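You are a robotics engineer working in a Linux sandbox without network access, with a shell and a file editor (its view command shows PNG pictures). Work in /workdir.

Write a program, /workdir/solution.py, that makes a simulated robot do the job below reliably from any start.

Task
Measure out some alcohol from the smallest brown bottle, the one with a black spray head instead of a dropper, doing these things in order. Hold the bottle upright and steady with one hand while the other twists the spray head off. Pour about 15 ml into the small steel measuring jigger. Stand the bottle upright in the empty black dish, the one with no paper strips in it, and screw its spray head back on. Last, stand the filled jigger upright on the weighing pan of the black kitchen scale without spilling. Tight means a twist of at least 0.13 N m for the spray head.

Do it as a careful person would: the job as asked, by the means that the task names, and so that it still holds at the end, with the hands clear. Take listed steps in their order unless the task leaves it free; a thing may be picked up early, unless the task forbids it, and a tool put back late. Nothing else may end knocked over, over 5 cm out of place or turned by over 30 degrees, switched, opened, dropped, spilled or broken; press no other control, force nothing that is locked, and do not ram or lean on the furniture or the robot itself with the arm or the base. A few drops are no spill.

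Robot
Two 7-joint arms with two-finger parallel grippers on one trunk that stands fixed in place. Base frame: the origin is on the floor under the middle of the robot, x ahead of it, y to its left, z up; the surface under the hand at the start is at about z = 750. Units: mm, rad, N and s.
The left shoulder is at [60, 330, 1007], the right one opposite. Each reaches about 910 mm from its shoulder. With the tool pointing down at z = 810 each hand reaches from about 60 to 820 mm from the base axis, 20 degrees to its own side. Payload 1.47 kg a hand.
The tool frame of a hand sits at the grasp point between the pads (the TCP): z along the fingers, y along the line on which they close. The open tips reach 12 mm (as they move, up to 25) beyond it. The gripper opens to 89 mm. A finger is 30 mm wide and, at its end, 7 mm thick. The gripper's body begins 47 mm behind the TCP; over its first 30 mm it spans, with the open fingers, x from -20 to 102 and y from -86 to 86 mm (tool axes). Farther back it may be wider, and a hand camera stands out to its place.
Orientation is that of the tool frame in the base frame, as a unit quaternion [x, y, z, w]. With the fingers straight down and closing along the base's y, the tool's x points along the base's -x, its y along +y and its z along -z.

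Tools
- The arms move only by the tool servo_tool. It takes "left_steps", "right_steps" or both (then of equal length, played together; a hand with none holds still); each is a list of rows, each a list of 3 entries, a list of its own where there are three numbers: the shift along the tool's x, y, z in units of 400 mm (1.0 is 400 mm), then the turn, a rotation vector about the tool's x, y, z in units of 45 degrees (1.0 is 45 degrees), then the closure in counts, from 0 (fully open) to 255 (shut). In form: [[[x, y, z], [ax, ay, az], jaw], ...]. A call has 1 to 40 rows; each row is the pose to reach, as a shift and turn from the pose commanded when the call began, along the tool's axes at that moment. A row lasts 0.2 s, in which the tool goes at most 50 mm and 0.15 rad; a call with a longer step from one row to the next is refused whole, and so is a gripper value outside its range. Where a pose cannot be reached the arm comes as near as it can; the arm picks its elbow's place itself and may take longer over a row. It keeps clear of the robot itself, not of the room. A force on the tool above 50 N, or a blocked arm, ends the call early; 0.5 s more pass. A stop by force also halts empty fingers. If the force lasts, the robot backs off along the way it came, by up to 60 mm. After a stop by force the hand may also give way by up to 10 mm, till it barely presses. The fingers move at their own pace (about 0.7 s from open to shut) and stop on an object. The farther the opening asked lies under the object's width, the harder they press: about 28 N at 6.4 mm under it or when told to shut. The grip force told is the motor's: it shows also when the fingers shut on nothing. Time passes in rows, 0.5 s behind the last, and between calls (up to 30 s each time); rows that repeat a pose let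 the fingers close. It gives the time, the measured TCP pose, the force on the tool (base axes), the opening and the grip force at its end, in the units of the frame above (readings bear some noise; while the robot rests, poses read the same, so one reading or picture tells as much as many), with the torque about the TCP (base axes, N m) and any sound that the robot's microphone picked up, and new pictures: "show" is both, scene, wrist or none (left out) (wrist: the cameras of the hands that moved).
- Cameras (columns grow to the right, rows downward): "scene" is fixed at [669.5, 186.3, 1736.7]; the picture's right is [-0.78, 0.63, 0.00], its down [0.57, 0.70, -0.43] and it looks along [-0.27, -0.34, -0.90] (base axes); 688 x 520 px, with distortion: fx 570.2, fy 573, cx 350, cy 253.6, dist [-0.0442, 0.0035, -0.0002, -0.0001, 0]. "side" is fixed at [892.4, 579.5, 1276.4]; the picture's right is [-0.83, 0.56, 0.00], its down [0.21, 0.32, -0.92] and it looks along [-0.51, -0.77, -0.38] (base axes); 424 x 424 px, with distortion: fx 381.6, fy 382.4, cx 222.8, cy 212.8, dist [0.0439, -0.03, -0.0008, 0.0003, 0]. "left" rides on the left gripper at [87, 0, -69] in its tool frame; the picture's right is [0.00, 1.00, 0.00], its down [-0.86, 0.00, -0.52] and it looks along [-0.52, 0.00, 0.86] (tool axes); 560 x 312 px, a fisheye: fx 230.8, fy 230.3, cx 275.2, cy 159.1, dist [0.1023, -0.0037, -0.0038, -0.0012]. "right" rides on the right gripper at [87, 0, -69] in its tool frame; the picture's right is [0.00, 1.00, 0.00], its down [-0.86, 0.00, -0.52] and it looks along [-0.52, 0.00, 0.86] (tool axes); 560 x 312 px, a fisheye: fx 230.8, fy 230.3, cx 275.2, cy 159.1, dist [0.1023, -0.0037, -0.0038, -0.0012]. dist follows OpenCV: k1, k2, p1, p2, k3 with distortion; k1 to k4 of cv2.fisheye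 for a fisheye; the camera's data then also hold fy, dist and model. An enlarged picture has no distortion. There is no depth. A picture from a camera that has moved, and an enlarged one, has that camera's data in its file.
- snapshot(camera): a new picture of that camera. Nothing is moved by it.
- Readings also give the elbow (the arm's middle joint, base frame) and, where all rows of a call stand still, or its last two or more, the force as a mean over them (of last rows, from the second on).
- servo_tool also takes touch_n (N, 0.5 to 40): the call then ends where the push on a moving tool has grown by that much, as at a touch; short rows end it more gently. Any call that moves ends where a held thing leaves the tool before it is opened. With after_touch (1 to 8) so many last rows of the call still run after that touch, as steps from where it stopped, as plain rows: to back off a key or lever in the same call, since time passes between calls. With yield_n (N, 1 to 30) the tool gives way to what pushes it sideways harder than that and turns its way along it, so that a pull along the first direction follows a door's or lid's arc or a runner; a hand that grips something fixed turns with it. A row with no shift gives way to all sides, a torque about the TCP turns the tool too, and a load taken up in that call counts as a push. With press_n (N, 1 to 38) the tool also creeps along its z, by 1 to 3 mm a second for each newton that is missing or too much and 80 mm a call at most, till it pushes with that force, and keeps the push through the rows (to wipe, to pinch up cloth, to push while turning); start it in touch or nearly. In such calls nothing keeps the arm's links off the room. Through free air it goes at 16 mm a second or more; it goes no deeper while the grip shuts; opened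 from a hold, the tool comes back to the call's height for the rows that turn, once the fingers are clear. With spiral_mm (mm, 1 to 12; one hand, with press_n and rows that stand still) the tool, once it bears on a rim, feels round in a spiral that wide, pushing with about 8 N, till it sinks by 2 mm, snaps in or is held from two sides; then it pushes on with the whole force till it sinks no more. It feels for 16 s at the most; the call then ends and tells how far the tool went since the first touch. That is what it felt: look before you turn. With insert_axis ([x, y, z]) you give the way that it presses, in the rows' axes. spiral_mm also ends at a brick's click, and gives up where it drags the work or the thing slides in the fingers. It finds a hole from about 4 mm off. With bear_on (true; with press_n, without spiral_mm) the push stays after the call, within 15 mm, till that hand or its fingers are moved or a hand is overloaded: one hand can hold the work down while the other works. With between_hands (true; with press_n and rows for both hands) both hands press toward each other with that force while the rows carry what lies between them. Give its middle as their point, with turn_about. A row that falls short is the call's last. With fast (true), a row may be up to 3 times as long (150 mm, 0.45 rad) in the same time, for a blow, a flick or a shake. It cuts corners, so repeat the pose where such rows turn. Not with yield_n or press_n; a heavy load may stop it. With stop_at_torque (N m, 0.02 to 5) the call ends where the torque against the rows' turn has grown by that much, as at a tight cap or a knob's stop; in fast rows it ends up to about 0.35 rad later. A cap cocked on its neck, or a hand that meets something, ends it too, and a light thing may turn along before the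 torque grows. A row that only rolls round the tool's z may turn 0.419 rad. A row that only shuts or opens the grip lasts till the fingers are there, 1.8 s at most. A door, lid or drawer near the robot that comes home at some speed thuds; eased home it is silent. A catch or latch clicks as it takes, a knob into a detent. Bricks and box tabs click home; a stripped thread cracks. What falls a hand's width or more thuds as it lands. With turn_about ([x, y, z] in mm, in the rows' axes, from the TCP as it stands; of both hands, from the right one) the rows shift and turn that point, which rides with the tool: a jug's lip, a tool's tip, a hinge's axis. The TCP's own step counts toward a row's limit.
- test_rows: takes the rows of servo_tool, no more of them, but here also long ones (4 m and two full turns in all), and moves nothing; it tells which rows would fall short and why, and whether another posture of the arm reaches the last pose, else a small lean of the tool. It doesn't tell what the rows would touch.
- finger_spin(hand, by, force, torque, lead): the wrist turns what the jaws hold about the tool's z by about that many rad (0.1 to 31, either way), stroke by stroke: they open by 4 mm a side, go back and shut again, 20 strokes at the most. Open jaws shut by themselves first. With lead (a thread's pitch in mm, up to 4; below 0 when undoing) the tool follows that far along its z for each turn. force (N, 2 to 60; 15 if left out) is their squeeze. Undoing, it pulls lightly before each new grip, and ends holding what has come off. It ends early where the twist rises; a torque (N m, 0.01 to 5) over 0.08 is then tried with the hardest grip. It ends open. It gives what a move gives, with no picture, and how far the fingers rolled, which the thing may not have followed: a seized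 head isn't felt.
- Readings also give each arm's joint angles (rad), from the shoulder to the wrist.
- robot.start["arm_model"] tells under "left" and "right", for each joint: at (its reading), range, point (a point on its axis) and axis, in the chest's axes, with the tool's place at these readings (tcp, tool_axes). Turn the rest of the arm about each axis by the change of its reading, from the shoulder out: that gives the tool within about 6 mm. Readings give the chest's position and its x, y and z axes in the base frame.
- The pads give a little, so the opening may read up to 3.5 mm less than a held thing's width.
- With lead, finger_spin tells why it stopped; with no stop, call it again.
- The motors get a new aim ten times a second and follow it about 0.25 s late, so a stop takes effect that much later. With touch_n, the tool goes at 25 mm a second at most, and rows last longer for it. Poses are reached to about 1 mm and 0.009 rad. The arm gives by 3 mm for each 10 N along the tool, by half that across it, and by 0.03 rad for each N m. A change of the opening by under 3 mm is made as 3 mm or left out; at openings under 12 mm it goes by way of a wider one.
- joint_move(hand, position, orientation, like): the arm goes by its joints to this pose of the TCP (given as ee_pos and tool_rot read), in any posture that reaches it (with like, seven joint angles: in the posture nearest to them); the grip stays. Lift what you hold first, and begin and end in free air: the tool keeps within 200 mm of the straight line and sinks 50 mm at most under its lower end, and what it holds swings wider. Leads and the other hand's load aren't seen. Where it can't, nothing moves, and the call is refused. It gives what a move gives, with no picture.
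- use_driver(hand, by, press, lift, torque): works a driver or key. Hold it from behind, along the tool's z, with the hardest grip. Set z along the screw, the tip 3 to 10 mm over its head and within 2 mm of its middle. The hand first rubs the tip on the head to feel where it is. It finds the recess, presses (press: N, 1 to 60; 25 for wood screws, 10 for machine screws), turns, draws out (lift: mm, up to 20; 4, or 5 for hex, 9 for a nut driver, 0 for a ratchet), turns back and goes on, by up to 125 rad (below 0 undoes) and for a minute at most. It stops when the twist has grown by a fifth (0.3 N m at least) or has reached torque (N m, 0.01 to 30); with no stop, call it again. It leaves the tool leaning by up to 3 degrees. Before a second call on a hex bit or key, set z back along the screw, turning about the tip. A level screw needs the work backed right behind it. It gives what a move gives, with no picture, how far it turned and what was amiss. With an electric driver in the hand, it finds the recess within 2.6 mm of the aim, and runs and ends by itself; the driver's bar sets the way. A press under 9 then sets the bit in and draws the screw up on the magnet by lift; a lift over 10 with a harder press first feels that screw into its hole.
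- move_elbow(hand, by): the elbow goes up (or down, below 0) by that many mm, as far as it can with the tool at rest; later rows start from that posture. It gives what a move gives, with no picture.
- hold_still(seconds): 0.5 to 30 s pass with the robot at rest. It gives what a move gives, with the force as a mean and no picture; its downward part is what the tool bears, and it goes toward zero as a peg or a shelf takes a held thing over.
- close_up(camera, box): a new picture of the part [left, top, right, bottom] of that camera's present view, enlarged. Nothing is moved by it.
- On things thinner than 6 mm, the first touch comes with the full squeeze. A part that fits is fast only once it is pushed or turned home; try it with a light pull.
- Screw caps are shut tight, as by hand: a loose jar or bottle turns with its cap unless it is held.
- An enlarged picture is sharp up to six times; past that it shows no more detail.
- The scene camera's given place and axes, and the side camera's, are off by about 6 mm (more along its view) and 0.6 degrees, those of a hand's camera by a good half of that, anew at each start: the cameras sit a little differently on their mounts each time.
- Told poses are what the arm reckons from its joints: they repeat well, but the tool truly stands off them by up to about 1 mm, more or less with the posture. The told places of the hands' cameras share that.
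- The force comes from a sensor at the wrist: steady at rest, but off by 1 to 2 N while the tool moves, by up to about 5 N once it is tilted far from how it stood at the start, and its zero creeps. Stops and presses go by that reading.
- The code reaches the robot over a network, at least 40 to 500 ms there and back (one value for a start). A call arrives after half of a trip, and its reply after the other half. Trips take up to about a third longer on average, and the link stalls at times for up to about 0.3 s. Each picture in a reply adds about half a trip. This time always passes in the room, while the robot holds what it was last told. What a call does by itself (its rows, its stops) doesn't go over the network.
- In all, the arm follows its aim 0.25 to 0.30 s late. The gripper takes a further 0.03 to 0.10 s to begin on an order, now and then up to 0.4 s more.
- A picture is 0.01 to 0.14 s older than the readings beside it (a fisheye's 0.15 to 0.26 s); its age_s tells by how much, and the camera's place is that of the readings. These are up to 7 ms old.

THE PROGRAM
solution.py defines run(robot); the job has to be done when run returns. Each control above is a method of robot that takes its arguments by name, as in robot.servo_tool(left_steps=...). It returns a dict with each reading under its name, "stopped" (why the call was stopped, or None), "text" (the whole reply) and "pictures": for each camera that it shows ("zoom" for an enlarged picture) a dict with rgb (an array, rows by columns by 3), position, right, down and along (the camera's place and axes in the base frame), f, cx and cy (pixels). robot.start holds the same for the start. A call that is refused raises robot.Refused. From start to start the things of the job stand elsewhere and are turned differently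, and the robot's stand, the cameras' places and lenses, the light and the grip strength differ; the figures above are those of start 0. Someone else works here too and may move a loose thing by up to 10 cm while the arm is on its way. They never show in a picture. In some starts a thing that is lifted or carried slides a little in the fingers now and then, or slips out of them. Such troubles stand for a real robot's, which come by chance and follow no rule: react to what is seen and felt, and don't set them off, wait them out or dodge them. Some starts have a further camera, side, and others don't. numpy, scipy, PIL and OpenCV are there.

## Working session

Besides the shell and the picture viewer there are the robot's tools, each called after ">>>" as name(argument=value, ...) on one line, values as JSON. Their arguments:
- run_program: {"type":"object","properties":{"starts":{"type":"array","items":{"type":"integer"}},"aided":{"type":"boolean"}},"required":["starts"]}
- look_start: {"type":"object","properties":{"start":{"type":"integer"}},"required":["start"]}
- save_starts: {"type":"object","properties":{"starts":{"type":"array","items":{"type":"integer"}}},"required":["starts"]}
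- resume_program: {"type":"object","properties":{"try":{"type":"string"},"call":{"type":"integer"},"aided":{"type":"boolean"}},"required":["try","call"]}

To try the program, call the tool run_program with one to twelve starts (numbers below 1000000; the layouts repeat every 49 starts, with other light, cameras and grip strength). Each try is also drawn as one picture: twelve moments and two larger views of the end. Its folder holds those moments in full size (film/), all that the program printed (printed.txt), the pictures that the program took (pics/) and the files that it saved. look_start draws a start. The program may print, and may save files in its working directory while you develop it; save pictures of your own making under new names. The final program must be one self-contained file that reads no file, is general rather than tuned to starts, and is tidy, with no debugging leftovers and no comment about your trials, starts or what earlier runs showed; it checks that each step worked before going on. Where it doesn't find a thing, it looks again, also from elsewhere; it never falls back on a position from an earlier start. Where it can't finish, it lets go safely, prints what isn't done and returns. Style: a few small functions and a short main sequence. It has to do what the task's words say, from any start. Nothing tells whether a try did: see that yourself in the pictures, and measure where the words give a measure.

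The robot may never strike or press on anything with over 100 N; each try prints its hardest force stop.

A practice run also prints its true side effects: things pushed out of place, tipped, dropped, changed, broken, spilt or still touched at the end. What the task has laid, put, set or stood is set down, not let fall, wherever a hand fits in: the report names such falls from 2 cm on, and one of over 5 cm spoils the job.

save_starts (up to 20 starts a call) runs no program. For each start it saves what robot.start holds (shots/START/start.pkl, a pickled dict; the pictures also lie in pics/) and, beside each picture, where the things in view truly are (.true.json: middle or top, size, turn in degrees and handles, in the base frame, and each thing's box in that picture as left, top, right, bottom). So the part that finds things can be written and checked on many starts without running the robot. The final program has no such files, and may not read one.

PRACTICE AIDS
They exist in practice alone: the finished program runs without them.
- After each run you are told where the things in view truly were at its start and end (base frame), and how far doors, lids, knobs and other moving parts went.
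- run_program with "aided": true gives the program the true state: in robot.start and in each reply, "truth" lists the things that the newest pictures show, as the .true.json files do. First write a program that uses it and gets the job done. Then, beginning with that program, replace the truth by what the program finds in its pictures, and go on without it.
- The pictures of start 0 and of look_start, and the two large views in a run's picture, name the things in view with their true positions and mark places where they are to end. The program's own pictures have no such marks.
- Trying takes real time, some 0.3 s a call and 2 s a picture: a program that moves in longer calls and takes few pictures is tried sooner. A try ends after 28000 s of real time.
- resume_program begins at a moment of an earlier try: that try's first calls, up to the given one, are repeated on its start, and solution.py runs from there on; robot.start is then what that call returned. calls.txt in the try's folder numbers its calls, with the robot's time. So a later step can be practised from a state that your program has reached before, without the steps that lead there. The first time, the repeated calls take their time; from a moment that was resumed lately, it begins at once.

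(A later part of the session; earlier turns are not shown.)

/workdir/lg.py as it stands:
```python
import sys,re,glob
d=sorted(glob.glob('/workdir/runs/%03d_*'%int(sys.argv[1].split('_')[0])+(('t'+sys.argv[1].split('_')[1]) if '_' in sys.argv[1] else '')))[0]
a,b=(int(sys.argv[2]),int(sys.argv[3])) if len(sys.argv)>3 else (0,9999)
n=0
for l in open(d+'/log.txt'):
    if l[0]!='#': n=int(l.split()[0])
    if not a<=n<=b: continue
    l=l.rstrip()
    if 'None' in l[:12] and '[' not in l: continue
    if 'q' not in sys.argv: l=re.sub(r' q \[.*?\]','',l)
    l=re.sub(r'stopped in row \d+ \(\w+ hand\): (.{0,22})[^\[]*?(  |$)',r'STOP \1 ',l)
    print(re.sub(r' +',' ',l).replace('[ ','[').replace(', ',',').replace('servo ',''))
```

>>> run_program(starts=[101,107,108,109,110,111,112,113,114,115,116,117], aided=true)

```text
start 101: the program ran to its end; ended at 421 s after 211 calls; force stops 0; side effects: none; picture: runs/064_start101/film.png
truly, at the start (base frame, mm): spray bottle middle [775.0, -94.0, 790.0], turned -50.0 degrees; jigger middle [851.0, -11.0, 793.0], turned -1.0 degrees; empty dish middle [390.0, -209.0, 765.0], turned -6.0 degrees; kitchen scale pan top [438.0, 180.0, 768.0], turned -90.0 degrees; kitchen scale tare button middle [334.0, 125.0, 769.0], slid to -0.0 (shut 0.0, open 2.0); kitchen scale middle [420.0, 180.0, 759.0], turned -90.0 degrees; record card middle [648.0, 164.0, 751.0], turned -88.0 degrees
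truly, at the end (base frame, mm): spray bottle middle [390.0, -206.0, 795.0], turned 42.0 degrees; jigger middle [436.0, 180.0, 811.0], turned -2.0 degrees; empty dish middle [390.0, -209.0, 765.0], turned -6.0 degrees; kitchen scale pan top [438.0, 180.0, 768.0], turned -90.0 degrees; used glove middle [641.0, 448.0, 764.0]; spray button middle [390.0, -206.0, 859.0], slid to -0.0 (shut 0.0, open 4.0); spray head middle [390.0, -206.0, 806.0], turned 94.0 degrees; scent menu middle [670.0, 447.0, 751.0], turned -88.0 degrees; ink pad middle [610.0, 725.0, 758.0], turned -90.0 degrees; metal sheet middle [679.0, -438.0, 751.0], turned -93.0 degrees
truly, parts that move: kitchen scale tare button slides from 0 (shut) to 2 (open) mm: -0 at the start, -0 to -0 on the way, -0 at the end; spray button slides from 0 (shut) to 4 (open) mm: -0 at the start, -0 to -0 on the way, -0 at the end

start 107: the program ran to its end; ended at 350 s after 179 calls; force stops 0; side effects: jigger tipped; picture: runs/064_start107/film.png
truly, at the start (base frame, mm): spray bottle middle [725.0, -144.0, 790.0], turned -50.0 degrees; jigger middle [706.0, 121.0, 793.0], turned 142.0 degrees; empty dish middle [321.0, -231.0, 765.0], turned 114.0 degrees; kitchen scale pan top [388.0, 130.0, 768.0], turned -90.0 degrees; kitchen scale middle [370.0, 130.0, 759.0], turned -90.0 degrees; kitchen scale tare button middle [284.0, 75.0, 769.0], slid to -0.0 (shut 0.0, open 2.0); spray button middle [725.0, -144.0, 854.0], slid to -0.0 (shut 0.0, open 4.0); spray head middle [725.0, -144.0, 801.0], turned -50.0 degrees; record card middle [598.0, 114.0, 751.0], turned -88.0 degrees
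truly, at the end (base frame, mm): spray bottle middle [725.0, -144.0, 790.0], turned -50.0 degrees; jigger middle [440.0, -69.0, 793.0], turned 64.0 degrees; empty dish middle [321.0, -231.0, 765.0], turned 114.0 degrees; kitchen scale pan top [388.0, 130.0, 768.0], turned -90.0 degrees; used glove middle [591.0, 398.0, 764.0]; ink pad middle [560.0, 675.0, 758.0], turned -90.0 degrees; metal sheet middle [629.0, -488.0, 751.0], turned -93.0 degrees; scent menu middle [620.0, 397.0, 751.0], turned -88.0 degrees; candle jar middle [689.0, -401.0, 798.0], turned -20.0 degrees; rubber stamp middle [495.0, 785.0, 789.0], turned -90.0 degrees; metal sheet middle [633.0, 324.0, 750.0], turned -89.0 degrees; fork middle [712.0, 551.0, 757.0], turned 150.0 degrees
truly, parts that move: kitchen scale tare button slides from 0 (shut) to 2 (open) mm: -0 at the start, -0 to -0 on the way, -0 at the end; spray button slides from 0 (shut) to 4 (open) mm: -0 at the start, -0 to -0 on the way, -0 at the end
Not done: twisting the spray head off; pouring and standing the bottle in the dish; screwing the spray head on; standing 15 ml on the scale (could not carry the jigger).

start 108: the program ran to its end; ended at 376 s after 215 calls; force stops 0; side effects: none; picture: runs/064_start108/film.png
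truly, at the start (base frame, mm): spray bottle middle [725.0, -144.0, 790.0], turned -50.0 degrees; jigger middle [723.0, 97.0, 793.0], turned -90.0 degrees; empty dish middle [448.0, -125.0, 765.0], turned -39.0 degrees; kitchen scale pan top [388.0, 130.0, 768.0], turned -90.0 degrees; kitchen scale middle [370.0, 130.0, 759.0], turned -90.0 degrees; kitchen scale tare button middle [284.0, 75.0, 769.0], slid to -0.0 (shut 0.0, open 2.0); spray button middle [725.0, -144.0, 854.0], slid to -0.0 (shut 0.0, open 4.0); spray head middle [725.0, -144.0, 801.0], turned -50.0 degrees; record card middle [598.0, 114.0, 751.0], turned -88.0 degrees; candle jar middle [689.0, -401.0, 798.0], turned -20.0 degrees; scent strip middle [733.0, -299.0, 783.0], turned -120.0 degrees
truly, at the end (base frame, mm): spray bottle middle [449.0, -126.0, 795.0], turned -59.0 degrees; jigger middle [386.0, 128.0, 811.0], turned -112.0 degrees; empty dish middle [448.0, -125.0, 765.0], turned -39.0 degrees; kitchen scale pan top [388.0, 130.0, 768.0], turned -90.0 degrees; used glove middle [591.0, 398.0, 764.0]; ink pad middle [560.0, 675.0, 758.0], turned -90.0 degrees; metal sheet middle [629.0, -488.0, 751.0], turned -93.0 degrees; scent menu middle [620.0, 397.0, 751.0], turned -88.0 degrees; candle jar middle [689.0, -401.0, 798.0], turned -20.0 degrees; rubber stamp middle [495.0, 785.0, 789.0], turned -90.0 degrees; metal sheet middle [633.0, 324.0, 750.0], turned -89.0 degrees; fork middle [712.0, 551.0, 757.0], turned 150.0 degrees
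truly, parts that move: kitchen scale tare button slides from 0 (shut) to 2 (open) mm: -0 at the start, -0 to -0 on the way, -0 at the end; spray button slides from 0 (shut) to 4 (open) mm: -0 at the start, -0 to -0 on the way, -0 at the end

start 109: the program ran to its end; ended at 457 s after 218 calls; force stops 0; side effects: none; picture: runs/064_start109/film.png
truly, at the start (base frame, mm): spray bottle middle [725.0, -94.0, 790.0], turned -50.0 degrees; jigger middle [723.0, 147.0, 793.0], turned -90.0 degrees; empty dish middle [279.0, -245.0, 765.0], turned 168.0 degrees; kitchen scale pan top [388.0, 180.0, 768.0], turned -90.0 degrees; kitchen scale tare button middle [284.0, 125.0, 769.0], slid to -0.0 (shut 0.0, open 2.0); kitchen scale middle [370.0, 180.0, 759.0], turned -90.0 degrees; record card middle [598.0, 164.0, 751.0], turned -88.0 degrees
truly, at the end (base frame, mm): spray bottle middle [277.0, -246.0, 795.0], turned -92.0 degrees; jigger middle [382.0, 179.0, 811.0], turned -132.0 degrees; empty dish middle [279.0, -245.0, 765.0], turned 168.0 degrees; kitchen scale pan top [388.0, 180.0, 768.0], turned -90.0 degrees; used glove middle [591.0, 448.0, 764.0]; scent menu middle [620.0, 447.0, 751.0], turned -88.0 degrees; spray button middle [277.0, -246.0, 859.0], slid to -0.0 (shut 0.0, open 4.0); metal sheet middle [629.0, -438.0, 751.0], turned -93.0 degrees; ink pad middle [560.0, 725.0, 758.0], turned -90.0 degrees; spray head middle [277.0, -246.0, 806.0], turned -30.0 degrees; metal sheet middle [633.0, 374.0, 750.0], turned -89.0 degrees; paper straw middle [611.0, 329.0, 756.0], turned 177.0 degrees; candle jar middle [689.0, -351.0, 798.0], turned -20.0 degrees; scent menu middle [640.0, 320.0, 751.0], turned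 -91.0 degrees; instruction card middle [635.0, 313.0, 752.0], turned -90.0 degrees
truly, parts that move: kitchen scale tare button slides from 0 (shut) to 2 (open) mm: -0 at the start, -0 to -0 on the way, -0 at the end; spray button slides from 0 (shut) to 4 (open) mm: -0 at the start, -0 to -0 on the way, -0 at the end

start 110: the program ran to its end; ended at 392 s after 211 calls; force stops 0; side effects: none; picture: runs/064_start110/film.png
truly, at the start (base frame, mm): spray bottle middle [725.0, -94.0, 790.0], turned -50.0 degrees; jigger middle [723.0, 147.0, 793.0], turned -90.0 degrees; empty dish middle [274.0, -96.0, 765.0], turned 161.0 degrees; kitchen scale pan top [388.0, 180.0, 768.0], turned -90.0 degrees; kitchen scale middle [370.0, 180.0, 759.0], turned -90.0 degrees; kitchen scale tare button middle [284.0, 125.0, 769.0], slid to -0.0 (shut 0.0, open 2.0); record card middle [598.0, 164.0, 751.0], turned -88.0 degrees; paper straw middle [611.0, 329.0, 756.0], turned 177.0 degrees; instruction card middle [635.0, 313.0, 752.0], turned -90.0 degrees; scent menu middle [640.0, 320.0, 751.0], turned -91.0 degrees; metal sheet middle [633.0, 374.0, 750.0], turned -89.0 degrees; used glove middle [591.0, 448.0, 764.0]; paper straw middle [695.0, 66.0, 754.0], turned -92.0 degrees; scent menu middle [620.0, 447.0, 751.0], turned -88.0 degrees
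truly, at the end (base frame, mm): spray bottle middle [273.0, -97.0, 795.0], turned -133.0 degrees; jigger middle [387.0, 179.0, 811.0], turned -124.0 degrees; empty dish middle [274.0, -96.0, 765.0], turned 161.0 degrees; kitchen scale pan top [388.0, 180.0, 768.0], turned -90.0 degrees; used glove middle [591.0, 448.0, 764.0]; scent menu middle [620.0, 447.0, 751.0], turned -88.0 degrees; metal sheet middle [629.0, -438.0, 751.0], turned -93.0 degrees; ink pad middle [560.0, 725.0, 758.0], turned -90.0 degrees; metal sheet middle [633.0, 374.0, 750.0], turned -89.0 degrees; paper straw middle [611.0, 329.0, 756.0], turned 177.0 degrees; candle jar middle [689.0, -351.0, 798.0], turned -20.0 degrees; scent menu middle [640.0, 320.0, 751.0], turned -91.0 degrees
truly, parts that move: kitchen scale tare button slides from 0 (shut) to 2 (open) mm: -0 at the start, -0 to -0 on the way, -0 at the end; spray button slides from 0 (shut) to 4 (open) mm: -0 at the start, -0 to -0 on the way, -0 at the end

start 111: the program ran to its end; ended at 419 s after 225 calls; force stops 0; side effects: none; picture: runs/064_start111/film.png
truly, at the start (base frame, mm): spray bottle middle [725.0, -144.0, 790.0], turned -50.0 degrees; jigger middle [720.0, 130.0, 793.0], turned -117.0 degrees; empty dish middle [318.0, -256.0, 765.0], turned -110.0 degrees; kitchen scale pan top [388.0, 130.0, 768.0], turned -90.0 degrees; kitchen scale middle [370.0, 130.0, 759.0], turned -90.0 degrees; kitchen scale tare button middle [284.0, 75.0, 769.0], slid to -0.0 (shut 0.0, open 2.0); spray button middle [725.0, -144.0, 854.0], slid to -0.0 (shut 0.0, open 4.0); spray head middle [725.0, -144.0, 801.0], turned -50.0 degrees; candle jar middle [689.0, -401.0, 798.0], turned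 -20.0 degrees; scent strip middle [733.0, -299.0, 783.0], turned -120.0 degrees; record card middle [598.0, 114.0, 751.0], turned -88.0 degrees
truly, at the end (base frame, mm): spray bottle middle [316.0, -257.0, 795.0], turned -70.0 degrees; jigger middle [383.0, 129.0, 811.0], turned -94.0 degrees; empty dish middle [318.0, -256.0, 765.0], turned -110.0 degrees; kitchen scale pan top [388.0, 130.0, 768.0], turned -90.0 degrees; spray button middle [316.0, -257.0, 859.0], slid to -0.0 (shut 0.0, open 4.0); used glove middle [591.0, 398.0, 764.0]; ink pad middle [560.0, 675.0, 758.0], turned -90.0 degrees; spray head middle [316.0, -257.0, 806.0], turned -8.0 degrees; metal sheet middle [629.0, -488.0, 751.0], turned -93.0 degrees; scent menu middle [620.0, 397.0, 751.0], turned -88.0 degrees; candle jar middle [689.0, -401.0, 798.0], turned -20.0 degrees; rubber stamp middle [495.0, 785.0, 789.0], turned -90.0 degrees; metal sheet middle [633.0, 324.0, 750.0], turned -89.0 degrees; fork middle [712.0, 551.0, 757.0], turned 150.0 degrees
truly, parts that move: kitchen scale tare button slides from 0 (shut) to 2 (open) mm: -0 at the start, -0 to -0 on the way, -0 at the end; spray button slides from 0 (shut) to 4 (open) mm: -0 at the start, -0 to -0 on the way, -0 at the end

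start 112: the program ran to its end; ended at 386 s after 216 calls; force stops 0; side effects: none; picture: runs/064_start112/film.png
truly, at the start (base frame, mm): spray bottle middle [725.0, -94.0, 790.0], turned -50.0 degrees; jigger middle [721.0, 164.0, 793.0], turned 90.0 degrees; empty dish middle [297.0, 16.0, 765.0], turned 1.0 degrees; kitchen scale pan top [388.0, 180.0, 768.0], turned -90.0 degrees; kitchen scale middle [370.0, 180.0, 759.0], turned -90.0 degrees; kitchen scale tare button middle [284.0, 125.0, 769.0], slid to -0.0 (shut 0.0, open 2.0); record card middle [598.0, 164.0, 751.0], turned -88.0 degrees
truly, at the end (base frame, mm): spray bottle middle [298.0, 15.0, 795.0], turned 53.0 degrees; jigger middle [385.0, 177.0, 811.0], turned 126.0 degrees; empty dish middle [297.0, 16.0, 765.0], turned 1.0 degrees; kitchen scale pan top [388.0, 180.0, 768.0], turned -90.0 degrees; used glove middle [591.0, 448.0, 764.0]; scent menu middle [620.0, 447.0, 751.0], turned -88.0 degrees; metal sheet middle [629.0, -438.0, 751.0], turned -93.0 degrees; ink pad middle [560.0, 725.0, 758.0], turned -90.0 degrees; metal sheet middle [633.0, 374.0, 750.0], turned -89.0 degrees; paper straw middle [611.0, 329.0, 756.0], turned 177.0 degrees; candle jar middle [689.0, -351.0, 798.0], turned -20.0 degrees; scent menu middle [640.0, 320.0, 751.0], turned -91.0 degrees; instruction card middle [635.0, 313.0, 752.0], turned -90.0 degrees
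truly, parts that move: kitchen scale tare button slides from 0 (shut) to 2 (open) mm: -0 at the start, -0 to -0 on the way, -0 at the end; spray button slides from 0 (shut) to 4 (open) mm: -0 at the start, -0 to -0 on the way, -0 at the end

start 113: the program ran to its end; ended at 506 s after 276 calls; force stops 0; side effects: none; picture: runs/064_start113/film.png
truly, at the start (base frame, mm): spray bottle middle [725.0, -144.0, 790.0], turned -50.0 degrees; jigger middle [720.0, 125.0, 793.0], turned 35.0 degrees; empty dish middle [375.0, -123.0, 765.0], turned -123.0 degrees; kitchen scale pan top [388.0, 130.0, 768.0], turned -90.0 degrees; kitchen scale middle [370.0, 130.0, 759.0], turned -90.0 degrees; kitchen scale tare button middle [284.0, 75.0, 769.0], slid to -0.0 (shut 0.0, open 2.0); record card middle [598.0, 114.0, 751.0], turned -88.0 degrees; paper straw middle [611.0, 279.0, 756.0], turned 177.0 degrees; instruction card middle [635.0, 263.0, 752.0], turned -90.0 degrees
truly, at the end (base frame, mm): spray bottle middle [375.0, -123.0, 795.0], turned -45.0 degrees; jigger middle [386.0, 130.0, 811.0], turned 91.0 degrees; empty dish middle [375.0, -123.0, 765.0], turned -122.0 degrees; kitchen scale pan top [388.0, 130.0, 768.0], turned -90.0 degrees; used glove middle [591.0, 398.0, 764.0]; ink pad middle [560.0, 675.0, 758.0], turned -90.0 degrees; metal sheet middle [629.0, -488.0, 751.0], turned -93.0 degrees; scent menu middle [620.0, 397.0, 751.0], turned -88.0 degrees; candle jar middle [689.0, -401.0, 798.0], turned -20.0 degrees; rubber stamp middle [495.0, 785.0, 789.0], turned -90.0 degrees; metal sheet middle [633.0, 324.0, 750.0], turned -89.0 degrees; fork middle [712.0, 552.0, 757.0], turned 150.0 degrees
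truly, parts that move: kitchen scale tare button slides from 0 (shut) to 2 (open) mm: -0 at the start, -0 to -0 on the way, -0 at the end; spray button slides from 0 (shut) to 4 (open) mm: -0 at the start, -0 to -0 on the way, -0 at the end
Not done: standing 15 ml on the scale (the jigger holds about 8 ml).

start 114: the program ran to its end; ended at 416 s after 206 calls; force stops 0; side effects: none; picture: runs/064_start114/film.png
truly, at the start (base frame, mm): spray bottle middle [725.0, -94.0, 790.0], turned -50.0 degrees; jigger middle [723.0, 147.0, 793.0], turned -90.0 degrees; empty dish middle [336.0, -74.0, 765.0], turned 56.0 degrees; kitchen scale pan top [388.0, 180.0, 768.0], turned -90.0 degrees; kitchen scale tare button middle [284.0, 125.0, 769.0], slid to -0.0 (shut 0.0, open 2.0); kitchen scale middle [370.0, 180.0, 759.0], turned -90.0 degrees; spray button middle [725.0, -94.0, 854.0], slid to -0.0 (shut 0.0, open 4.0); spray head middle [725.0, -94.0, 801.0], turned -50.0 degrees
truly, at the end (base frame, mm): spray bottle middle [335.0, -74.0, 795.0], turned -24.0 degrees; jigger middle [387.0, 183.0, 811.0], turned -42.0 degrees; empty dish middle [336.0, -74.0, 765.0], turned 56.0 degrees; kitchen scale pan top [388.0, 180.0, 768.0], turned -90.0 degrees; used glove middle [591.0, 448.0, 764.0]; scent menu middle [620.0, 447.0, 751.0], turned -88.0 degrees; metal sheet middle [629.0, -438.0, 751.0], turned -93.0 degrees; ink pad middle [560.0, 725.0, 758.0], turned -90.0 degrees; metal sheet middle [633.0, 374.0, 750.0], turned -89.0 degrees; paper straw middle [611.0, 329.0, 756.0], turned 177.0 degrees; candle jar middle [689.0, -351.0, 798.0], turned -20.0 degrees; scent menu middle [640.0, 320.0, 751.0], turned -91.0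 degrees; instruction card middle [635.0, 313.0, 752.0], turned -90.0 degrees
truly, parts that move: kitchen scale tare button slides from 0 (shut) to 2 (open) mm: -0 at the start, -0 to -0 on the way, -0 at the end; spray button slides from 0 (shut) to 4 (open) mm: -0 at the start, -0 to -0 on the way, -0 at the end

start 115: the program ran to its end; ended at 522 s after 282 calls; force stops 0; side effects: none; picture: runs/064_start115/film.png
truly, at the start (base frame, mm): spray bottle middle [725.0, -44.0, 790.0], turned -50.0 degrees; jigger middle [720.0, 222.0, 793.0], turned 166.0 degrees; empty dish middle [319.0, -225.0, 765.0], turned -104.0 degrees; kitchen scale pan top [388.0, 230.0, 768.0], turned -90.0 degrees; kitchen scale tare button middle [284.0, 175.0, 769.0], slid to -0.0 (shut 0.0, open 2.0); kitchen scale middle [370.0, 230.0, 759.0], turned -90.0 degrees; record card middle [598.0, 214.0, 751.0], turned -88.0 degrees; spray button middle [725.0, -44.0, 854.0], slid to -0.0 (shut 0.0, open 4.0)
truly, at the end (base frame, mm): spray bottle middle [318.0, -230.0, 795.0], turned -101.0 degrees; jigger middle [388.0, 223.0, 811.0], turned 90.0 degrees; empty dish middle [319.0, -225.0, 765.0], turned -104.0 degrees; kitchen scale pan top [388.0, 230.0, 768.0], turned -90.0 degrees; used glove middle [591.0, 498.0, 764.0]; scent menu middle [620.0, 497.0, 751.0], turned -88.0 degrees; spray button middle [318.0, -230.0, 859.0], slid to -0.0 (shut 0.0, open 4.0); paper straw middle [611.0, 379.0, 756.0], turned 177.0 degrees; metal sheet middle [633.0, 424.0, 750.0], turned -89.0 degrees; spray head middle [318.0, -230.0, 806.0], turned -54.0 degrees; metal sheet middle [629.0, -388.0, 751.0], turned -93.0 degrees; instruction card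 middle [635.0, 363.0, 752.0], turned -90.0 degrees; scent menu middle [640.0, 370.0, 751.0], turned -91.0 degrees
truly, parts that move: kitchen scale tare button slides from 0 (shut) to 2 (open) mm: -0 at the start, -0 to -0 on the way, -0 at the end; spray button slides from 0 (shut) to 4 (open) mm: -0 at the start, -0 to -0 on the way, -0 at the end

start 116: the program ran to its end; ended at 377 s after 210 calls; force stops 0; side effects: none; picture: runs/064_start116/film.png
truly, at the start (base frame, mm): spray bottle middle [725.0, -94.0, 790.0], turned -50.0 degrees; jigger middle [723.0, 147.0, 793.0], turned -90.0 degrees; empty dish middle [365.0, -169.0, 765.0], turned 89.0 degrees; kitchen scale pan top [388.0, 180.0, 768.0], turned -90.0 degrees; kitchen scale tare button middle [284.0, 125.0, 769.0], slid to -0.0 (shut 0.0, open 2.0); kitchen scale middle [370.0, 180.0, 759.0], turned -90.0 degrees; spray button middle [725.0, -94.0, 854.0], slid to -0.0 (shut 0.0, open 4.0)
truly, at the end (base frame, mm): spray bottle middle [367.0, -170.0, 795.0], turned -116.0 degrees; jigger middle [386.0, 180.0, 811.0], turned -116.0 degrees; empty dish middle [365.0, -169.0, 765.0], turned 89.0 degrees; kitchen scale pan top [388.0, 180.0, 768.0], turned -90.0 degrees; used glove middle [591.0, 448.0, 764.0]; scent menu middle [620.0, 447.0, 751.0], turned -88.0 degrees; metal sheet middle [629.0, -438.0, 751.0], turned -93.0 degrees; ink pad middle [560.0, 725.0, 758.0], turned -90.0 degrees; metal sheet middle [633.0, 374.0, 750.0], turned -89.0 degrees; paper straw middle [611.0, 329.0, 756.0], turned 177.0 degrees; spray button middle [367.0, -170.0, 859.0], slid to -0.0 (shut 0.0, open 4.0); candle jar middle [689.0, -351.0, 798.0], turned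 -20.0 degrees; spray head middle [367.0, -170.0, 806.0], turned -56.0 degrees; scent menu middle [640.0, 320.0, 751.0], turned -91.0 degrees; instruction card middle [635.0, 313.0, 752.0], turned -90.0 degrees
truly, parts that move: kitchen scale tare button slides from 0 (shut) to 2 (open) mm: -0 at the start, -0 to -0 on the way, -0 at the end; spray button slides from 0 (shut) to 4 (open) mm: -0 at the start, -0 to -0 on the way, -0 at the end

start 117: the program ran to its end; ended at 388 s after 220 calls; force stops 0; side effects: none; picture: runs/064_start117/film.png
truly, at the start (base frame, mm): spray bottle middle [725.0, -44.0, 790.0], turned -50.0 degrees; jigger middle [755.0, 65.0, 793.0], turned -2.0 degrees; empty dish middle [253.0, -188.0, 765.0], turned -37.0 degrees; kitchen scale pan top [388.0, 230.0, 768.0], turned -90.0 degrees; kitchen scale middle [370.0, 230.0, 759.0], turned -90.0 degrees; kitchen scale tare button middle [284.0, 175.0, 769.0], slid to -0.0 (shut 0.0, open 2.0); record card middle [598.0, 214.0, 751.0], turned -88.0 degrees; paper straw middle [611.0, 379.0, 756.0], turned 177.0 degrees; instruction card middle [635.0, 363.0, 752.0], turned -90.0 degrees; scent menu middle [640.0, 370.0, 751.0], turned -91.0 degrees; metal sheet middle [633.0, 424.0, 750.0], turned -89.0 degrees; paper straw middle [695.0, 116.0, 754.0], turned -92.0 degrees; used glove middle [591.0, 498.0, 764.0]
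truly, at the end (base frame, mm): spray bottle middle [252.0, -187.0, 795.0], turned -132.0 degrees; jigger middle [386.0, 229.0, 811.0], turned 20.0 degrees; empty dish middle [253.0, -188.0, 765.0], turned -37.0 degrees; kitchen scale pan top [388.0, 230.0, 768.0], turned -90.0 degrees; used glove middle [591.0, 498.0, 764.0]; scent menu middle [620.0, 497.0, 751.0], turned -88.0 degrees; paper straw middle [611.0, 379.0, 756.0], turned 177.0 degrees; metal sheet middle [633.0, 424.0, 750.0], turned -89.0 degrees; metal sheet middle [629.0, -388.0, 751.0], turned -93.0 degrees; instruction card middle [635.0, 363.0, 752.0], turned -90.0 degrees; scent menu middle [640.0, 370.0, 751.0], turned -91.0 degrees; ink pad middle [560.0, 775.0, 758.0], turned -90.0 degrees
truly, parts that move: kitchen scale tare button slides from 0 (shut) to 2 (open) mm: -0 at the start, -0 to -0 on the way, -0 at the end; spray button slides from 0 (shut) to 4 (open) mm: -0 at the start, -0 to -0 on the way, -0 at the end
```

```bash
cd /workdir && python ev.py 64; python lg.py 64_107 | cut -c1-230 | head -230
```

```text
101 | slid(0.92,-0.3) final 16.44 | pour 79 [11.3, 12.0, 13.1, 15.3] turned 363.07
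107 | 26:LOSS 33:search fallen jigger 33:search jigger 105:LOSS 112:search fallen jigger 112:search jigger FAILED could not carry the jigger  | pour  [] turned 
108 | slid(0.90,-0.4) final 15.29 | pour 79 [12.4, 13.4, 14.5, 14.9] turned 361.79
109 | slid(0.86,0.3) final 13.44 | pour 78 [9.3, 10.7, 12.4, 13.8] turned 362.73
110 | slid(0.87,0.0) final 16.44 | pour 79 [10.0, 12.0, 14.9, 14.9] turned 361.00
111 | slid(0.87,-0.4) final 15.67 | pour 79 [12.7, 13.1, 13.8, 14.5] turned 361.70
112 | slid(0.91,-0.7) final 14.17 | pour 78 [9.7, 11.0, 12.7, 14.5] turned 360.48
113 | slid(0.92,0.0) 148:LOSS 148:heard 169:search fallen head final 8.37 FAILED the jigger holds about 8 ml | pour 78 [11.0, 10.0, 12.4, 13.8] turned 362.03
114 | slid(0.89,-0.3) final 14.92 | pour 75 [10.0, 11.3, 13.1, 14.5] turned 362.80
115 | 26:LOSS 33:search fallen jigger 33:search jigger 43:LOSS 50:search fallen jigger 50:search jigger 131:LOSS 138:search bottle 138:search fallen bottle 146:search bottle 146:search fallen bottle slid(0.87,0.7) final 14.92 | pour 78 [10.0, 12.0, 13.8, 15.3] turned 362.58
116 | slid(0.84,-0.7) final 15.67 | pour 79 [10.7, 12.0, 13.4, 14.9] turned 362.79
117 | slid(0.87,-0.7) final 14.92 | pour 79 [11.3, 12.0, 13.4, 14.5] turned 362.16
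1 4.6 l joint [450.4 189.8 1099.7 -0. 75.1] F [-0.2 0.1 0.3] Tz 0.0 w 88.8
2 9.2 r joint [450.6 -189.7 1099.9 0. 75.1] F [0. -0.1 0.3] Tz 0.01 w 88.8
# rough scale (0.67 [372. 132. 0.]) (0.50 [768. -432. 12.]) (0.37 [780. 108. 12.]) (0.35 [396. 204. -24.]) (0.34 [480. 168. 36.]) (0.33 [264. -264. 84.]) | true [370,130,750,0,-90] v2
# fine scale 0.47 [372. 129.6 750. 0. ] | true [370,130,750,0,-90] v3
# rough dish (0.85 [324. -228. 0.]) (0.43 [702. -408. 0.]) (0.42 [708. 132. 0.]) (0.35 [438. 156. 0.]) (0.35 [756. -252. 0.]) (0.32 [318. 174. 0.]) | true [321,-231,750,0,114] v4
# fine dish 0.89 [318. -231. 750. 0.] | true [321,-231,750,0,114] v5
7 16.5 l joint [539.9 190. 1030. 0.1 34.8] F [-0.4 0.6 0.2] Tz -0.05 w 88.8
8 19.1 r joint [540. -189.5 1029.9 -0.1 35. ] F [0. 0.2 0.1] Tz 0.0 w 88.8
# rough bottle (0.73 [724. -144. 0.]) (0.46 [696. -376. 0.]) (0.42 [704. 124. 0.]) (0.41 [920. -436. 0.]) (0.40 [888. 320. 0.]) (0.40 [836. 252. 0.]) | true [725,-144,750,0,-50] v7
# fine bottle 0.66 [723.2 -144. 750. 0. ] | true [725,-144,750,0,-50] v8
# rough jigger (0.75 [704. 120. 0.]) (0.50 [720. -140. 0.]) (0.46 [988. -172. 0.]) (0.45 [992. 96. 0.]) (0.44 [832. 252. 0.]) (0.41 [812. 296. 0.]) | true [706,121,750,0,142] v9
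# fine jigger 0.78 [705.4 120.7 750. 0. ] | true [706,121,750,0,142] v10
# plan jigger [705.4 120.7 750. 0. ] ((0.59 left 26.14) (0.44 right 29.77)) | true [706,121,750,0,142]
13 29.9 l joint [440. 519.8 1099.8 -40. 65.2] F [-0.6 0. 0.5] Tz 0.02 w 88.8
14 32.3 r joint [656.5 93.3 1008.1 30. 29.9] F [-0.1 0.3 0.5] Tz 0.02 w 88.8
# fine jigger 0.79 [704.4 121. 750. 0. ] | true [706,121,750,0,142] v11
17 35.2 r [633.8 79.2 863.3 29.5 30.1] F [0.2 0.3 0. ] Tz 0.03 w 88.8
# fine jigger 0.90 [705.5 120.3 750. 0. ] | true [706,121,750,0,142] v12
19 37.4 r [634.2 79.4 863.9 29.4 30.1] F [0. 0.1 0.1] Tz 0.03 w 60.1
20 39.7 r [701.5 118. 788.3 30. 30. ] F [0. 0. -0.1] Tz 0.05 w 60.1
21 41.4 r [701.5 117.9 788.7 29.8 30. ] F [0. -0.3 0. ] Tz 0.06 w 30.7 jigger[706,120,750,0,142]
22 46.1 r [701.6 117.1 928.8 29.8 30. ] F [0.2 0.1 -0.4] Tz 0.05 w 30.7 jigger[707,120,890,0,142]
# bring jigger 0.06 [505.7 -59.3 928.5 -8.9 30. ] 29.84 | true [707,120,890,0,142]
24 50.5 r [505.7 -59.6 928.2 -8.9 29.9] F [0.2 0.3 -0.3] Tz -0.01 w 30.7 jigger[511,-60,890,0,103]
25 51.8 r [505.9 -59.4 928.1 -8.7 29.9] F [0.3 0.3 -0.4] Tz -0.02 w 30.7
26 53.8 r [506.4 -59. 840.6 -8.9 29.8] F [0.4 0.1 0. ] Tz 0.0 w 0.0 STOP the held thing left th jigger[595,-69,746,90,81]
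27 55.5 r [506.4 -58.9 840.2 -8.8 29.8] F [0. 0.3 0.1] Tz -0.01 w 60.1
28 59.0 r [506.5 -59.5 1010.9 -8.9 29.9] F [0.1 0. -0.1] Tz 0.03 w 60.1
29 60.7 r [506.3 -59.4 1010.7 -8.9 29.9] F [0.2 0.1 0.1] Tz 0.0 w 88.8
30 63.7 r joint [455.9 -139.4 979.8 11. 73.2] F [0.6 0.3 -0.1] Tz 0.01 w 88.8
32 65.5 r joint [430.7 -26.5 980. 26.4 65.8] F [-0.1 0. -0.2] Tz 0.03 w 88.8
# rough fallen jigger (0.82 [584.3 -65.4 -12. ]) (0.54 [464.3 84.6 78. ]) (0.50 [428.3 60.6 6. ]) (0.49 [356.3 54.6 -168. ]) (0.47 [542.3 96.6 90. ]) | true [595,-69,746,90,81] v13
# rough jigger (0.35 [666.3 -183.4 0. ]) | true [595,-69,746,90,81] v14
# fine fallen jigger 0.83 [587.3 -68.4 750. -9. ] | true [595,-69,746,90,81] v15
# plan raise jigger [587.3 -68.4 750. -9. ] ((inf left 348.51) (inf right 348.51)) | true [595,-69,746,90,81]
# plan fallen jigger [587.3 -68.4 750. -9. ] ((0.24 left -9.96) (0.08 right -11.41)) | true [595,-69,746,90,81]
35 82.4 r joint [549.8 -60.6 1014.6 -11.5 49.9] F [-0.1 0. -0.1] Tz 0.02 w 88.8
# fine fallen jigger 0.79 [587.3 -67.2 750. -9. ] | true [595,-69,746,90,81] v16
38 86.7 r [529.9 -57.6 877.7 -11.4 49.9] F [0.3 0.2 0.2] Tz -0.01 w 88.8
# fine fallen jigger 0.79 [587.3 -67.2 750. -9. ] | true [595,-69,746,90,81] v17
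40 90.3 r [530.1 -57.7 878.1 -11.5 50.4] F [0.4 0. 0. ] Tz 0.01 w 79.9
41 92.6 r [588. -66.5 779.4 -11.4 49.9] F [0. 0.1 0.1] Tz 0.01 w 79.9
42 94.3 r [587.8 -66.6 779.6 -11.4 49.9] F [-0.1 -0.1 0. ] Tz 0.02 w 32.3
43 99.1 r [587. -66.5 919.7 -11.5 50. ] F [0.3 0.2 -0.5] Tz -0.01 w 32.0 jigger[594,-69,885,90,81]
# bring fallen jigger 0.03 [510. -60. 919. 3.8 50. ] -11.50 | true [594,-69,885,90,81]
45 102.2 r [510. -61.1 918.2 4. 49.7] F [0.1 0.3 -0.4] Tz 0.0 w 32.0 jigger[518,-62,884,90,96]
46 103.5 r [510.3 -60.1 919.1 4.1 49.7] F [0.2 0. -0.3] Tz 0.02 w 32.0 jigger[518,-60,885,90,96]
47 106.0 r [509.4 -59.2 824.4 3.5 50.2] F [0.3 0.1 -0.3] Tz 0.02 w 32.0 jigger[517,-60,790,91,96]
48 112.0 r [510.5 -59.9 779.8 3.5 50. ] F [0.3 0.3 0.3] Tz 0.0 w 32.0 STOP the force on the tool jigger[518,-60,745,90,96]
49 113.7 r [510. -60.8 779.6 3.8 50. ] F [0.1 0. 0.3] Tz 0.03 w 80.5 jigger[518,-61,745,90,96]
50 116.0 r [451.8 -62.8 877.8 3.8 50. ] F [0. 0.5 0.2] Tz -0.02 w 80.5
51 117.5 r [452.2 -62.9 877.8 3.8 50.5] F [0. 0.2 0.1] Tz 0.01 w 88.4
# fine fallen jigger 0.81 [510. -61.8 750. 6. ] | true [518,-61,745,90,96] v18
53 121.5 r [470.4 -62.2 1016. 3.3 49.9] F [0.1 -0.1 0.4] Tz 0.04 w 88.4
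# plan raise jigger [510. -61.8 750. 6. ] ((inf left 363.51) (inf right 363.51)) | true [518,-61,745,90,96]
# plan fallen jigger [510. -61.8 750. 6. ] ((0.28 left 5.04) (0.05 right 3.59)) | true [518,-61,745,90,96]
54 124.9 r joint [471.2 -64.2 1015.3 3.3 49.9] F [0. 0. 0.4] Tz 0.03 w 88.4
# fine fallen jigger 0.81 [510. -61.8 750. 6. ] | true [518,-61,745,90,96] v19
57 129.1 r [452.2 -65.2 877.6 3.9 50.2] F [0.1 0.4 0.5] Tz -0.01 w 88.4
# fine fallen jigger 0.80 [510. -61.8 750. 6. ] | true [518,-61,745,90,96] v20
59 133.1 r [452.3 -65.5 877.7 3.8 50.3] F [0. 0.3 -0.1] Tz 0.0 w 80.5
60 135.4 r [510.8 -62.1 779.2 3.8 49.8] F [-0.2 0.2 0.2] Tz 0.01 w 80.5
61 137.1 r [510.5 -62.1 779.3 3.8 49.7] F [0. 0.1 0.7] Tz 0.02 w 32.3 jigger[518,-62,745,90,95]
62 141.8 r [510.3 -62.7 919. 3.8 49.8] F [0.1 0.3 -0.3] Tz -0.01 w 32.3 jigger[518,-63,884,90,95]
# bring fallen jigger 0.03 [510. -60. 919. 3.5 50. ] 3.84 | true [518,-63,884,90,95]
64 144.2 r [509.9 -60.1 919. 3.3 50. ] F [0. 0.4 -0.5] Tz -0.01 w 32.3 jigger[518,-60,884,91,94]
65 145.5 r [509.9 -60. 918.8 3.4 50.2] F [0. 0.5 -0.4] Tz -0.03 w 32.3
66 148.0 r [511.2 -59.8 824.4 3.4 49.9] F [0.2 0.1 -0.2] Tz 0.01 w 32.3 jigger[519,-60,790,90,94]
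67 154.0 r [510.6 -59.7 779.5 3.4 49.7] F [0.1 0.1 0.6] Tz 0.0 w 32.3 STOP the force on the tool jigger[518,-60,745,91,94]
68 155.7 r [509.2 -60.2 779.1 3.4 49.7] F [0.2 0.2 0.1] Tz 0.01 w 79.9
69 158.0 r [453. -63.9 878.3 4. 50.1] F [-0.1 0.2 0.2] Tz 0.0 w 79.9
70 159.5 r [453.2 -63.9 878.3 3.8 50.1] F [-0.1 0.3 0.3] Tz 0.0 w 88.8
# fine fallen jigger 0.79 [510. -60. 750. 4.8] | true [518,-60,745,91,94] v21
72 163.4 r [472.1 -62.1 1015.3 3.3 50.2] F [0. 0.2 -0.2] Tz 0.01 w 88.8
# plan raise jigger [510. -60. 750. 4.8] ((inf left 362.31) (inf right 362.31)) | true [518,-60,745,91,94]
# plan fallen jigger [510. -60. 750. 4.8] ((0.27 left 3.84) (0.04 right 2.39)) | true [518,-60,745,91,94]
73 166.7 r joint [471.1 -61.2 1015. 2.2 50.2] F [-0.1 0.1 0.1] Tz 0.0 w 88.8
# fine fallen jigger 0.79 [510. -60. 750. 4.8] | true [518,-60,745,91,94] v22
76 171.0 r [453.1 -62.7 878. 2.6 49.8] F [-0.2 0.3 0.2] Tz 0.0 w 88.8
# fine fallen jigger 0.78 [510. -60. 750. 4.8] | true [518,-60,745,91,94] v23
78 174.5 r [453.1 -62.5 878.2 2.6 49.8] F [-0.2 0.2 0. ] Tz 0.0 w 79.9
79 176.8 r [510.2 -61.5 778.8 2.6 49.9] F [-0.1 0.6 0.3] Tz -0.04 w 79.9
80 178.5 r [510. -60.7 779. 2.4 49.8] F [0.8 0.8 2.5] Tz -0.02 w 32.0 jigger[518,-61,745,90,94]
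81 183.2 r [510.4 -60.6 918.2 2.3 49.8] F [0. 0.2 -0.6] Tz 0.0 w 32.0 jigger[518,-61,884,91,94]
# bring fallen jigger 0.03 [510. -60. 919. 2.7 50. ] 2.35 | true [518,-61,884,91,94]
83 185.6 r [509.5 -60.4 919.2 2.9 50.1] F [0.2 0.4 -0.3] Tz -0.01 w 32.0 jigger[517,-61,885,91,94]
84 186.9 r [511.1 -59.3 919.2 2.4 50.3] F [0.2 0.3 -0.3] Tz 0.0 w 32.0 jigger[519,-60,885,91,93]
85 189.4 r [509.8 -60.8 824. 2.8 49.8] F [0.2 0.3 -0.5] Tz -0.01 w 32.0 jigger[518,-61,790,90,94]
86 195.4 r [510.1 -58.9 779. 2.9 49.6] F [-0.1 0.6 0.3] Tz 0.0 w 32.0 STOP the force on the tool jigger[518,-59,745,91,94]
87 197.2 r [509.8 -59.4 779.1 2.8 50. ] F [0. 0.2 0.3] Tz 0.01 w 80.5 jigger[518,-59,745,90,94]
88 199.5 r [451.9 -62.5 877.9 2.8 50.1] F [0.2 0.5 0.1] Tz -0.02 w 80.5
89 201.0 r [452.2 -62.6 877.8 2.8 50.1] F [0.2 0.3 0. ] Tz 0.0 w 88.4
# fine fallen jigger 0.77 [510. -60. 750. 4.2] | true [518,-59,745,90,94] v24
91 204.9 r [471. -61.6 1014.7 2.8 50.1] F [0.1 0.4 0.1] Tz -0.02 w 88.4
# plan raise jigger [510. -60. 750. 4.2] ((inf left 361.71) (1.17 right 1.20)) | true [518,-59,745,90,94]
# refused joint_move [542.5 -59.3 1022.8] [0.2 1. 0.7 0.5 -0.2 2.2 0.6] it found no way there; nothing moved
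92 208.2 r joint [553.3 -9.5 1043.4 -3.4 76.1] F [0.1 0.1 0. ] Tz -0.01 w 88.4
# refused joint_move [542.5 -59.3 1022.8] [0.2 1. 0.7 0.5 -0.2 2.2 0.6] it found no way there; nothing moved
93 210.2 r joint [552.6 -14.4 1033.4 -0.8 97.1] F [0. 0.4 -0.2] Tz 0.01 w 88.4
# refused joint_move [542.5 -59.3 1022.8] [0.2 1. 0.7 0.5 -0.2 2.2 0.6] it found no way there; nothing moved
# plan raise jigger [510. -60. 750. 4.2] ((inf left 361.71) (4.07 right 1.20)) | true [518,-59,745,90,94]
# refused joint_move [542.5 -59.3 1022.8] [0.2 1. 0.7 0.5 -0.2 2.2 0.6] it found no way there; nothing moved
94 213.1 r joint [547.8 -31.2 1028.4 0.5 108.5] F [0.3 0.4 -0.1] Tz 0.01 w 88.4
# refused joint_move [542.5 -59.3 1022.8] [0.2 1. 0.7 0.5 -0.2 2.2 0.6] it found no way there; nothing moved
95 214.7 r joint [544. -43.2 1025.1 0.9 114. ] F [-0.3 -0.2 -0.3] Tz 0.0 w 88.4
# refused joint_move [542.5 -59.3 1022.8] [0.2 1. 0.7 0.5 -0.2 2.2 0.6] it found no way there; nothing moved
# plan raise jigger [510. -60. 750. 4.2] ((inf left 361.71) (6.94 right 1.27)) | true [518,-59,745,90,94]
# refused joint_move [542.5 -59.3 1022.8] [0.3 1. 0.4 0.5 -0.1 2.2 0.6] it found no way there; nothing moved
96 217.4 r joint [542.4 -52.1 1022.3 1.2 117.1] F [0.2 0.2 -0.1] Tz 0.01 w 88.4
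# refused joint_move [542.5 -59.3 1022.8] [0.3 1. 0.4 0.5 -0.1 2.2 0.6] it found no way there; nothing moved
97 218.9 r joint [541.3 -56. 1021.5 1.2 118.5] F [0.2 0. -0.2] Tz 0.0 w 88.4
# refused joint_move [542.5 -59.3 1022.8] [0.3 1. 0.4 0.5 -0.1 2.2 0.6] it found no way there; nothing moved
# fine fallen jigger 0.61 [509.4 -60. 750. 3. ] | true [518,-59,745,90,94] v25
100 223.6 r [557.3 -59.9 888.7 1.4 120. ] F [0.3 0.2 -0.1] Tz 0.02 w 88.4
# fine fallen jigger 0.74 [508.2 -58.8 750. 4.2] | true [518,-59,745,90,94] v26
102 227.3 r [557.5 -59.8 888.8 1.2 120. ] F [0.4 0.4 0.2] Tz 0.03 w 56.4
103 229.6 r [510.4 -59. 780.6 1.4 120. ] F [0.2 0.2 -0.1] Tz 0.01 w 56.4
104 231.3 r [510.3 -58.5 780.9 1.4 120.1] F [-0.1 0.1 -0.2] Tz 0.01 w 34.0 jigger[518,-57,746,90,93]
105 235.7 r [510.4 -58.3 919.8 1.4 119.9] F [0. 0.3 -0.1] Tz 0.02 w 0.0 STOP the held thing left th jigger[442,-66,750,178,66]
106 237.4 r [510.3 -58.3 919.8 1.4 120. ] F [0.1 0.3 -0.1] Tz 0.03 w 60.1 jigger[441,-66,750,180,66]
107 239.9 r [510.6 -58.4 1009.8 1.3 119.8] F [0.1 0.7 -0.1] Tz 0.06 w 60.1
108 241.6 r [510.6 -58.6 1009.7 1.2 119.8] F [0.2 0.6 0. ] Tz 0.04 w 88.8
109 244.1 r joint [489. -135.8 980.4 17.7 79.7] F [0. 0.5 0.1] Tz 0.0 w 88.8
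111 246.1 r joint [471.4 -24.2 980. 42.4 72.8] F [0.3 0.5 0.1] Tz 0.01 w 88.8
# rough fallen jigger (0.62 [468.6 97.4 -102. ]) (0.51 [384.6 -76.6 48. ]) (0.46 [570.6 73.4 6. ]) (0.45 [540.6 109.4 -84. ]) (0.45 [348.6 55.4 6. ]) (0.44 [630.6 79.4 -174. ]) | true [441,-66,750,180,66] v27
# rough jigger (0.51 [438.6 -66.6 0. ]) (0.39 [678.6 -102.6 0. ]) (0.36 [674.6 -174.6 0. ]) | true [441,-66,750,180,66] v28
# fine jigger 0.73 [438.9 -67.3 750. 0. ] | true [441,-66,750,180,66] v29
# plan jigger [438.9 -67.3 750. 0. ] ((0.47 left -9.31) (0.46 right -13.98)) | true [441,-66,750,180,66]
114 259.7 r joint [384.7 -53.4 1007.8 -13.9 30. ] F [0. 0.6 -0.1] Tz -0.05 w 88.8
# fine jigger 0.74 [439.3 -65.6 750. 0. ] | true [441,-66,750,180,66] v30
117 262.6 r [358.2 -47.4 864.2 -13.8 30.1] F [0.2 0.4 0.1] Tz -0.04 w 88.8
# fine jigger 0.97 [439.3 -65.9 750. 0. ] | true [441,-66,750,180,66] v31
119 264.7 r [358.3 -47.4 864.3 -13.9 30.1] F [0.2 0.4 0.2] Tz -0.04 w 60.1
120 267.0 r [435.5 -65.6 788.1 -14.1 30. ] F [-0.1 0.4 0.1] Tz -0.02 w 60.1
121 268.7 r [435.7 -65.4 788.5 -14. 30.1] F [0. 0.5 0.1] Tz -0.04 w 34.0 jigger[441,-67,750,180,65]
122 270.4 r [435.8 -65.4 788.5 -14. 30.1] F [0.1 0.5 0.1] Tz -0.03 w 88.4 jigger[440,-67,750,180,65]
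123 272.8 r [358.5 -47.2 863.3 -14.1 30. ] F [0.2 0.4 0.1] Tz -0.02 w 88.4
124 274.7 r [384. -53.6 1008.6 -13.8 30. ] F [0.1 0.5 0. ] Tz -0.04 w 88.4
# plan jigger [439.3 -65.9 750. 0. ] ((0.47 left -9.18) (0.38 right -13.87)) | true [440,-67,750,180,65]
125 277.2 r joint [384.1 -52.9 1009. -14. 29.9] F [0. 0.5 0. ] Tz -0.04 w 88.4
# fine jigger 0.74 [439. -66.2 750. 0. ] | true [440,-67,750,180,65] v32
128 280.1 r [358.9 -45.9 862.6 -13.5 30.1] F [-0.1 0.8 -0.1] Tz -0.07 w 88.4
# fine jigger 0.97 [439.3 -66.6 750. 0. ] | true [440,-67,750,180,65] v33
130 282.2 r [359.1 -46. 863. -13.5 30.1] F [-0.2 0.4 -0.1] Tz -0.03 w 60.4
131 284.5 r [435.2 -65.8 788. -14. 30.1] F [0.2 0.7 0.1] Tz -0.06 w 60.4
132 286.2 r [435.8 -66. 788.3 -13.9 30.1] F [0. 0.4 0. ] Tz -0.03 w 34.3 jigger[440,-68,750,180,64]
133 287.9 r [435.9 -66. 788.3 -14. 30. ] F [-0.1 0.6 0. ] Tz -0.05 w 88.4
134 290.2 r [359. -46.3 863.7 -14. 30.1] F [-0.1 0.6 0.1] Tz -0.05 w 88.4
135 292.1 r [383.8 -52.9 1009. -13.8 30.1] F [0. 0.5 -0.1] Tz -0.03 w 88.4
# plan jigger [439.3 -66.6 750. 0. ] ((0.47 left -9.23) (0.38 right -13.94)) | true [440,-68,750,180,64]
136 294.6 r joint [385. -53.1 1008.7 -13.9 29.9] F [0.1 0.4 0. ] Tz -0.03 w 88.4
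# fine jigger 0.74 [438.9 -67. 750. 0. ] | true [440,-68,750,180,64] v34
139 297.4 r [358.6 -46.3 863.3 -13.8 30.1] F [0.2 0.5 -0.1] Tz -0.05 w 88.4
# fine jigger 0.97 [439.6 -67.3 750. 0. ] | true [440,-68,750,180,64] v35
141 299.7 r [358.8 -46.6 863.5 -14. 30.1] F [0.2 0.5 -0.1] Tz -0.04 w 60.4
142 302.1 r [434.8 -67.2 787.7 -13.9 29.9] F [-0.1 0.6 -0.2] Tz -0.05 w 60.4
143 303.9 r [435.6 -66.8 787.7 -13.9 29.9] F [0. 0.7 -0.1] Tz -0.05 w 34.3
144 305.5 r [435.7 -66.8 787.7 -13.9 29.9] F [0.1 0.6 0.1] Tz -0.05 w 88.4
145 307.9 r [358.7 -46.4 863.7 -13.9 29.9] F [0.2 0.4 -0.1] Tz -0.02 w 88.4
146 309.8 r [385.7 -53.9 1009.5 -13.9 30.2] F [0.1 0.4 -0.1] Tz -0.04 w 88.4
# plan jigger [439.6 -67.3 750. 0. ] ((0.47 left -9.26) (0.38 right -14.03)) | true [440,-68,750,180,64]
147 312.3 r joint [385.7 -53.9 1009. -13.9 30.2] F [0.1 0.6 -0.2] Tz -0.06 w 88.4
# fine jigger 0.73 [438.6 -67.6 750. 0. ] | true [440,-68,750,180,64] v36
150 315.1 r [358.8 -46.7 862.7 -14. 29.8] F [0.2 0.5 0.1] Tz -0.04 w 88.4
# fine jigger 0.97 [439. -67.9 750. 0. ] | true [440,-68,750,180,64] v37
152 317.2 r [358.9 -47.1 862.8 -14.1 29.9] F [0.2 0.6 0. ] Tz -0.05 w 60.4
153 319.5 r [434.9 -67.5 788.4 -14.1 29.8] F [0.2 0.5 0.2] Tz -0.04 w 60.4
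154 321.1 r [434.9 -67.5 788.6 -14.1 29.8] F [0.2 0.6 0.1] Tz -0.07 w 34.3 jigger[440,-69,750,180,63]
155 322.8 r [434.9 -67.5 788.5 -13.9 29.8] F [0.1 0.5 0.1] Tz -0.03 w 88.4
156 325.1 r [360.5 -46.7 863.7 -14.1 30.1] F [0.1 0.3 0. ] Tz -0.02 w 88.4
157 327.0 r [385. -54.1 1009.1 -14. 29.9] F [0.2 0.6 -0.1] Tz -0.05 w 88.4
# plan jigger [439. -67.9 750. 0. ] ((0.47 left -9.35) (0.38 right -14.05)) | true [440,-69,750,180,63]
158 329.4 r joint [384.3 -54. 1008.4 -14. 29.9] F [0.4 0.3 0. ] Tz -0.03 w 88.4
# fine jigger 0.73 [438.6 -68.3 750. 0. ] | true [440,-69,750,180,63] v38
161 332.2 r [358.5 -48.4 863.5 -13.9 30. ] F [0.3 0.2 0.1] Tz -0.01 w 88.4
# fine jigger 0.97 [438.3 -68. 750. 0. ] | true [440,-69,750,180,63] v39
163 334.6 r [358.5 -48.3 863.6 -14.2 30. ] F [0.2 0.3 0. ] Tz -0.03 w 60.4
164 336.9 r [434.7 -67. 788.1 -14.2 30. ] F [-0.1 0.3 0. ] Tz 0.0 w 60.4
165 338.7 r [434.7 -66.9 788.3 -14.1 30. ] F [0. 0.4 0.1] Tz -0.03 w 34.3 jigger[440,-69,750,180,64]
166 340.6 r [434.7 -67. 788.3 -14.1 30. ] F [0. 0.5 0. ] Tz -0.04 w 88.8
167 342.9 r [359. -48.8 863.3 -14. 29.9] F [0.2 0.6 0. ] Tz -0.06 w 88.8
168 344.8 r [384.2 -53.6 1008.7 -13.8 30. ] F [0.3 0.3 0. ] Tz -0.04 w 88.8
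# FAILED could not carry the jigger | true [440,-69,750,180,64]
169 349.6 r joint [439.8 -520. 1100.7 39.7 64.9] F [0. 0.3 -0.1] Tz 0.01 w 88.8
```

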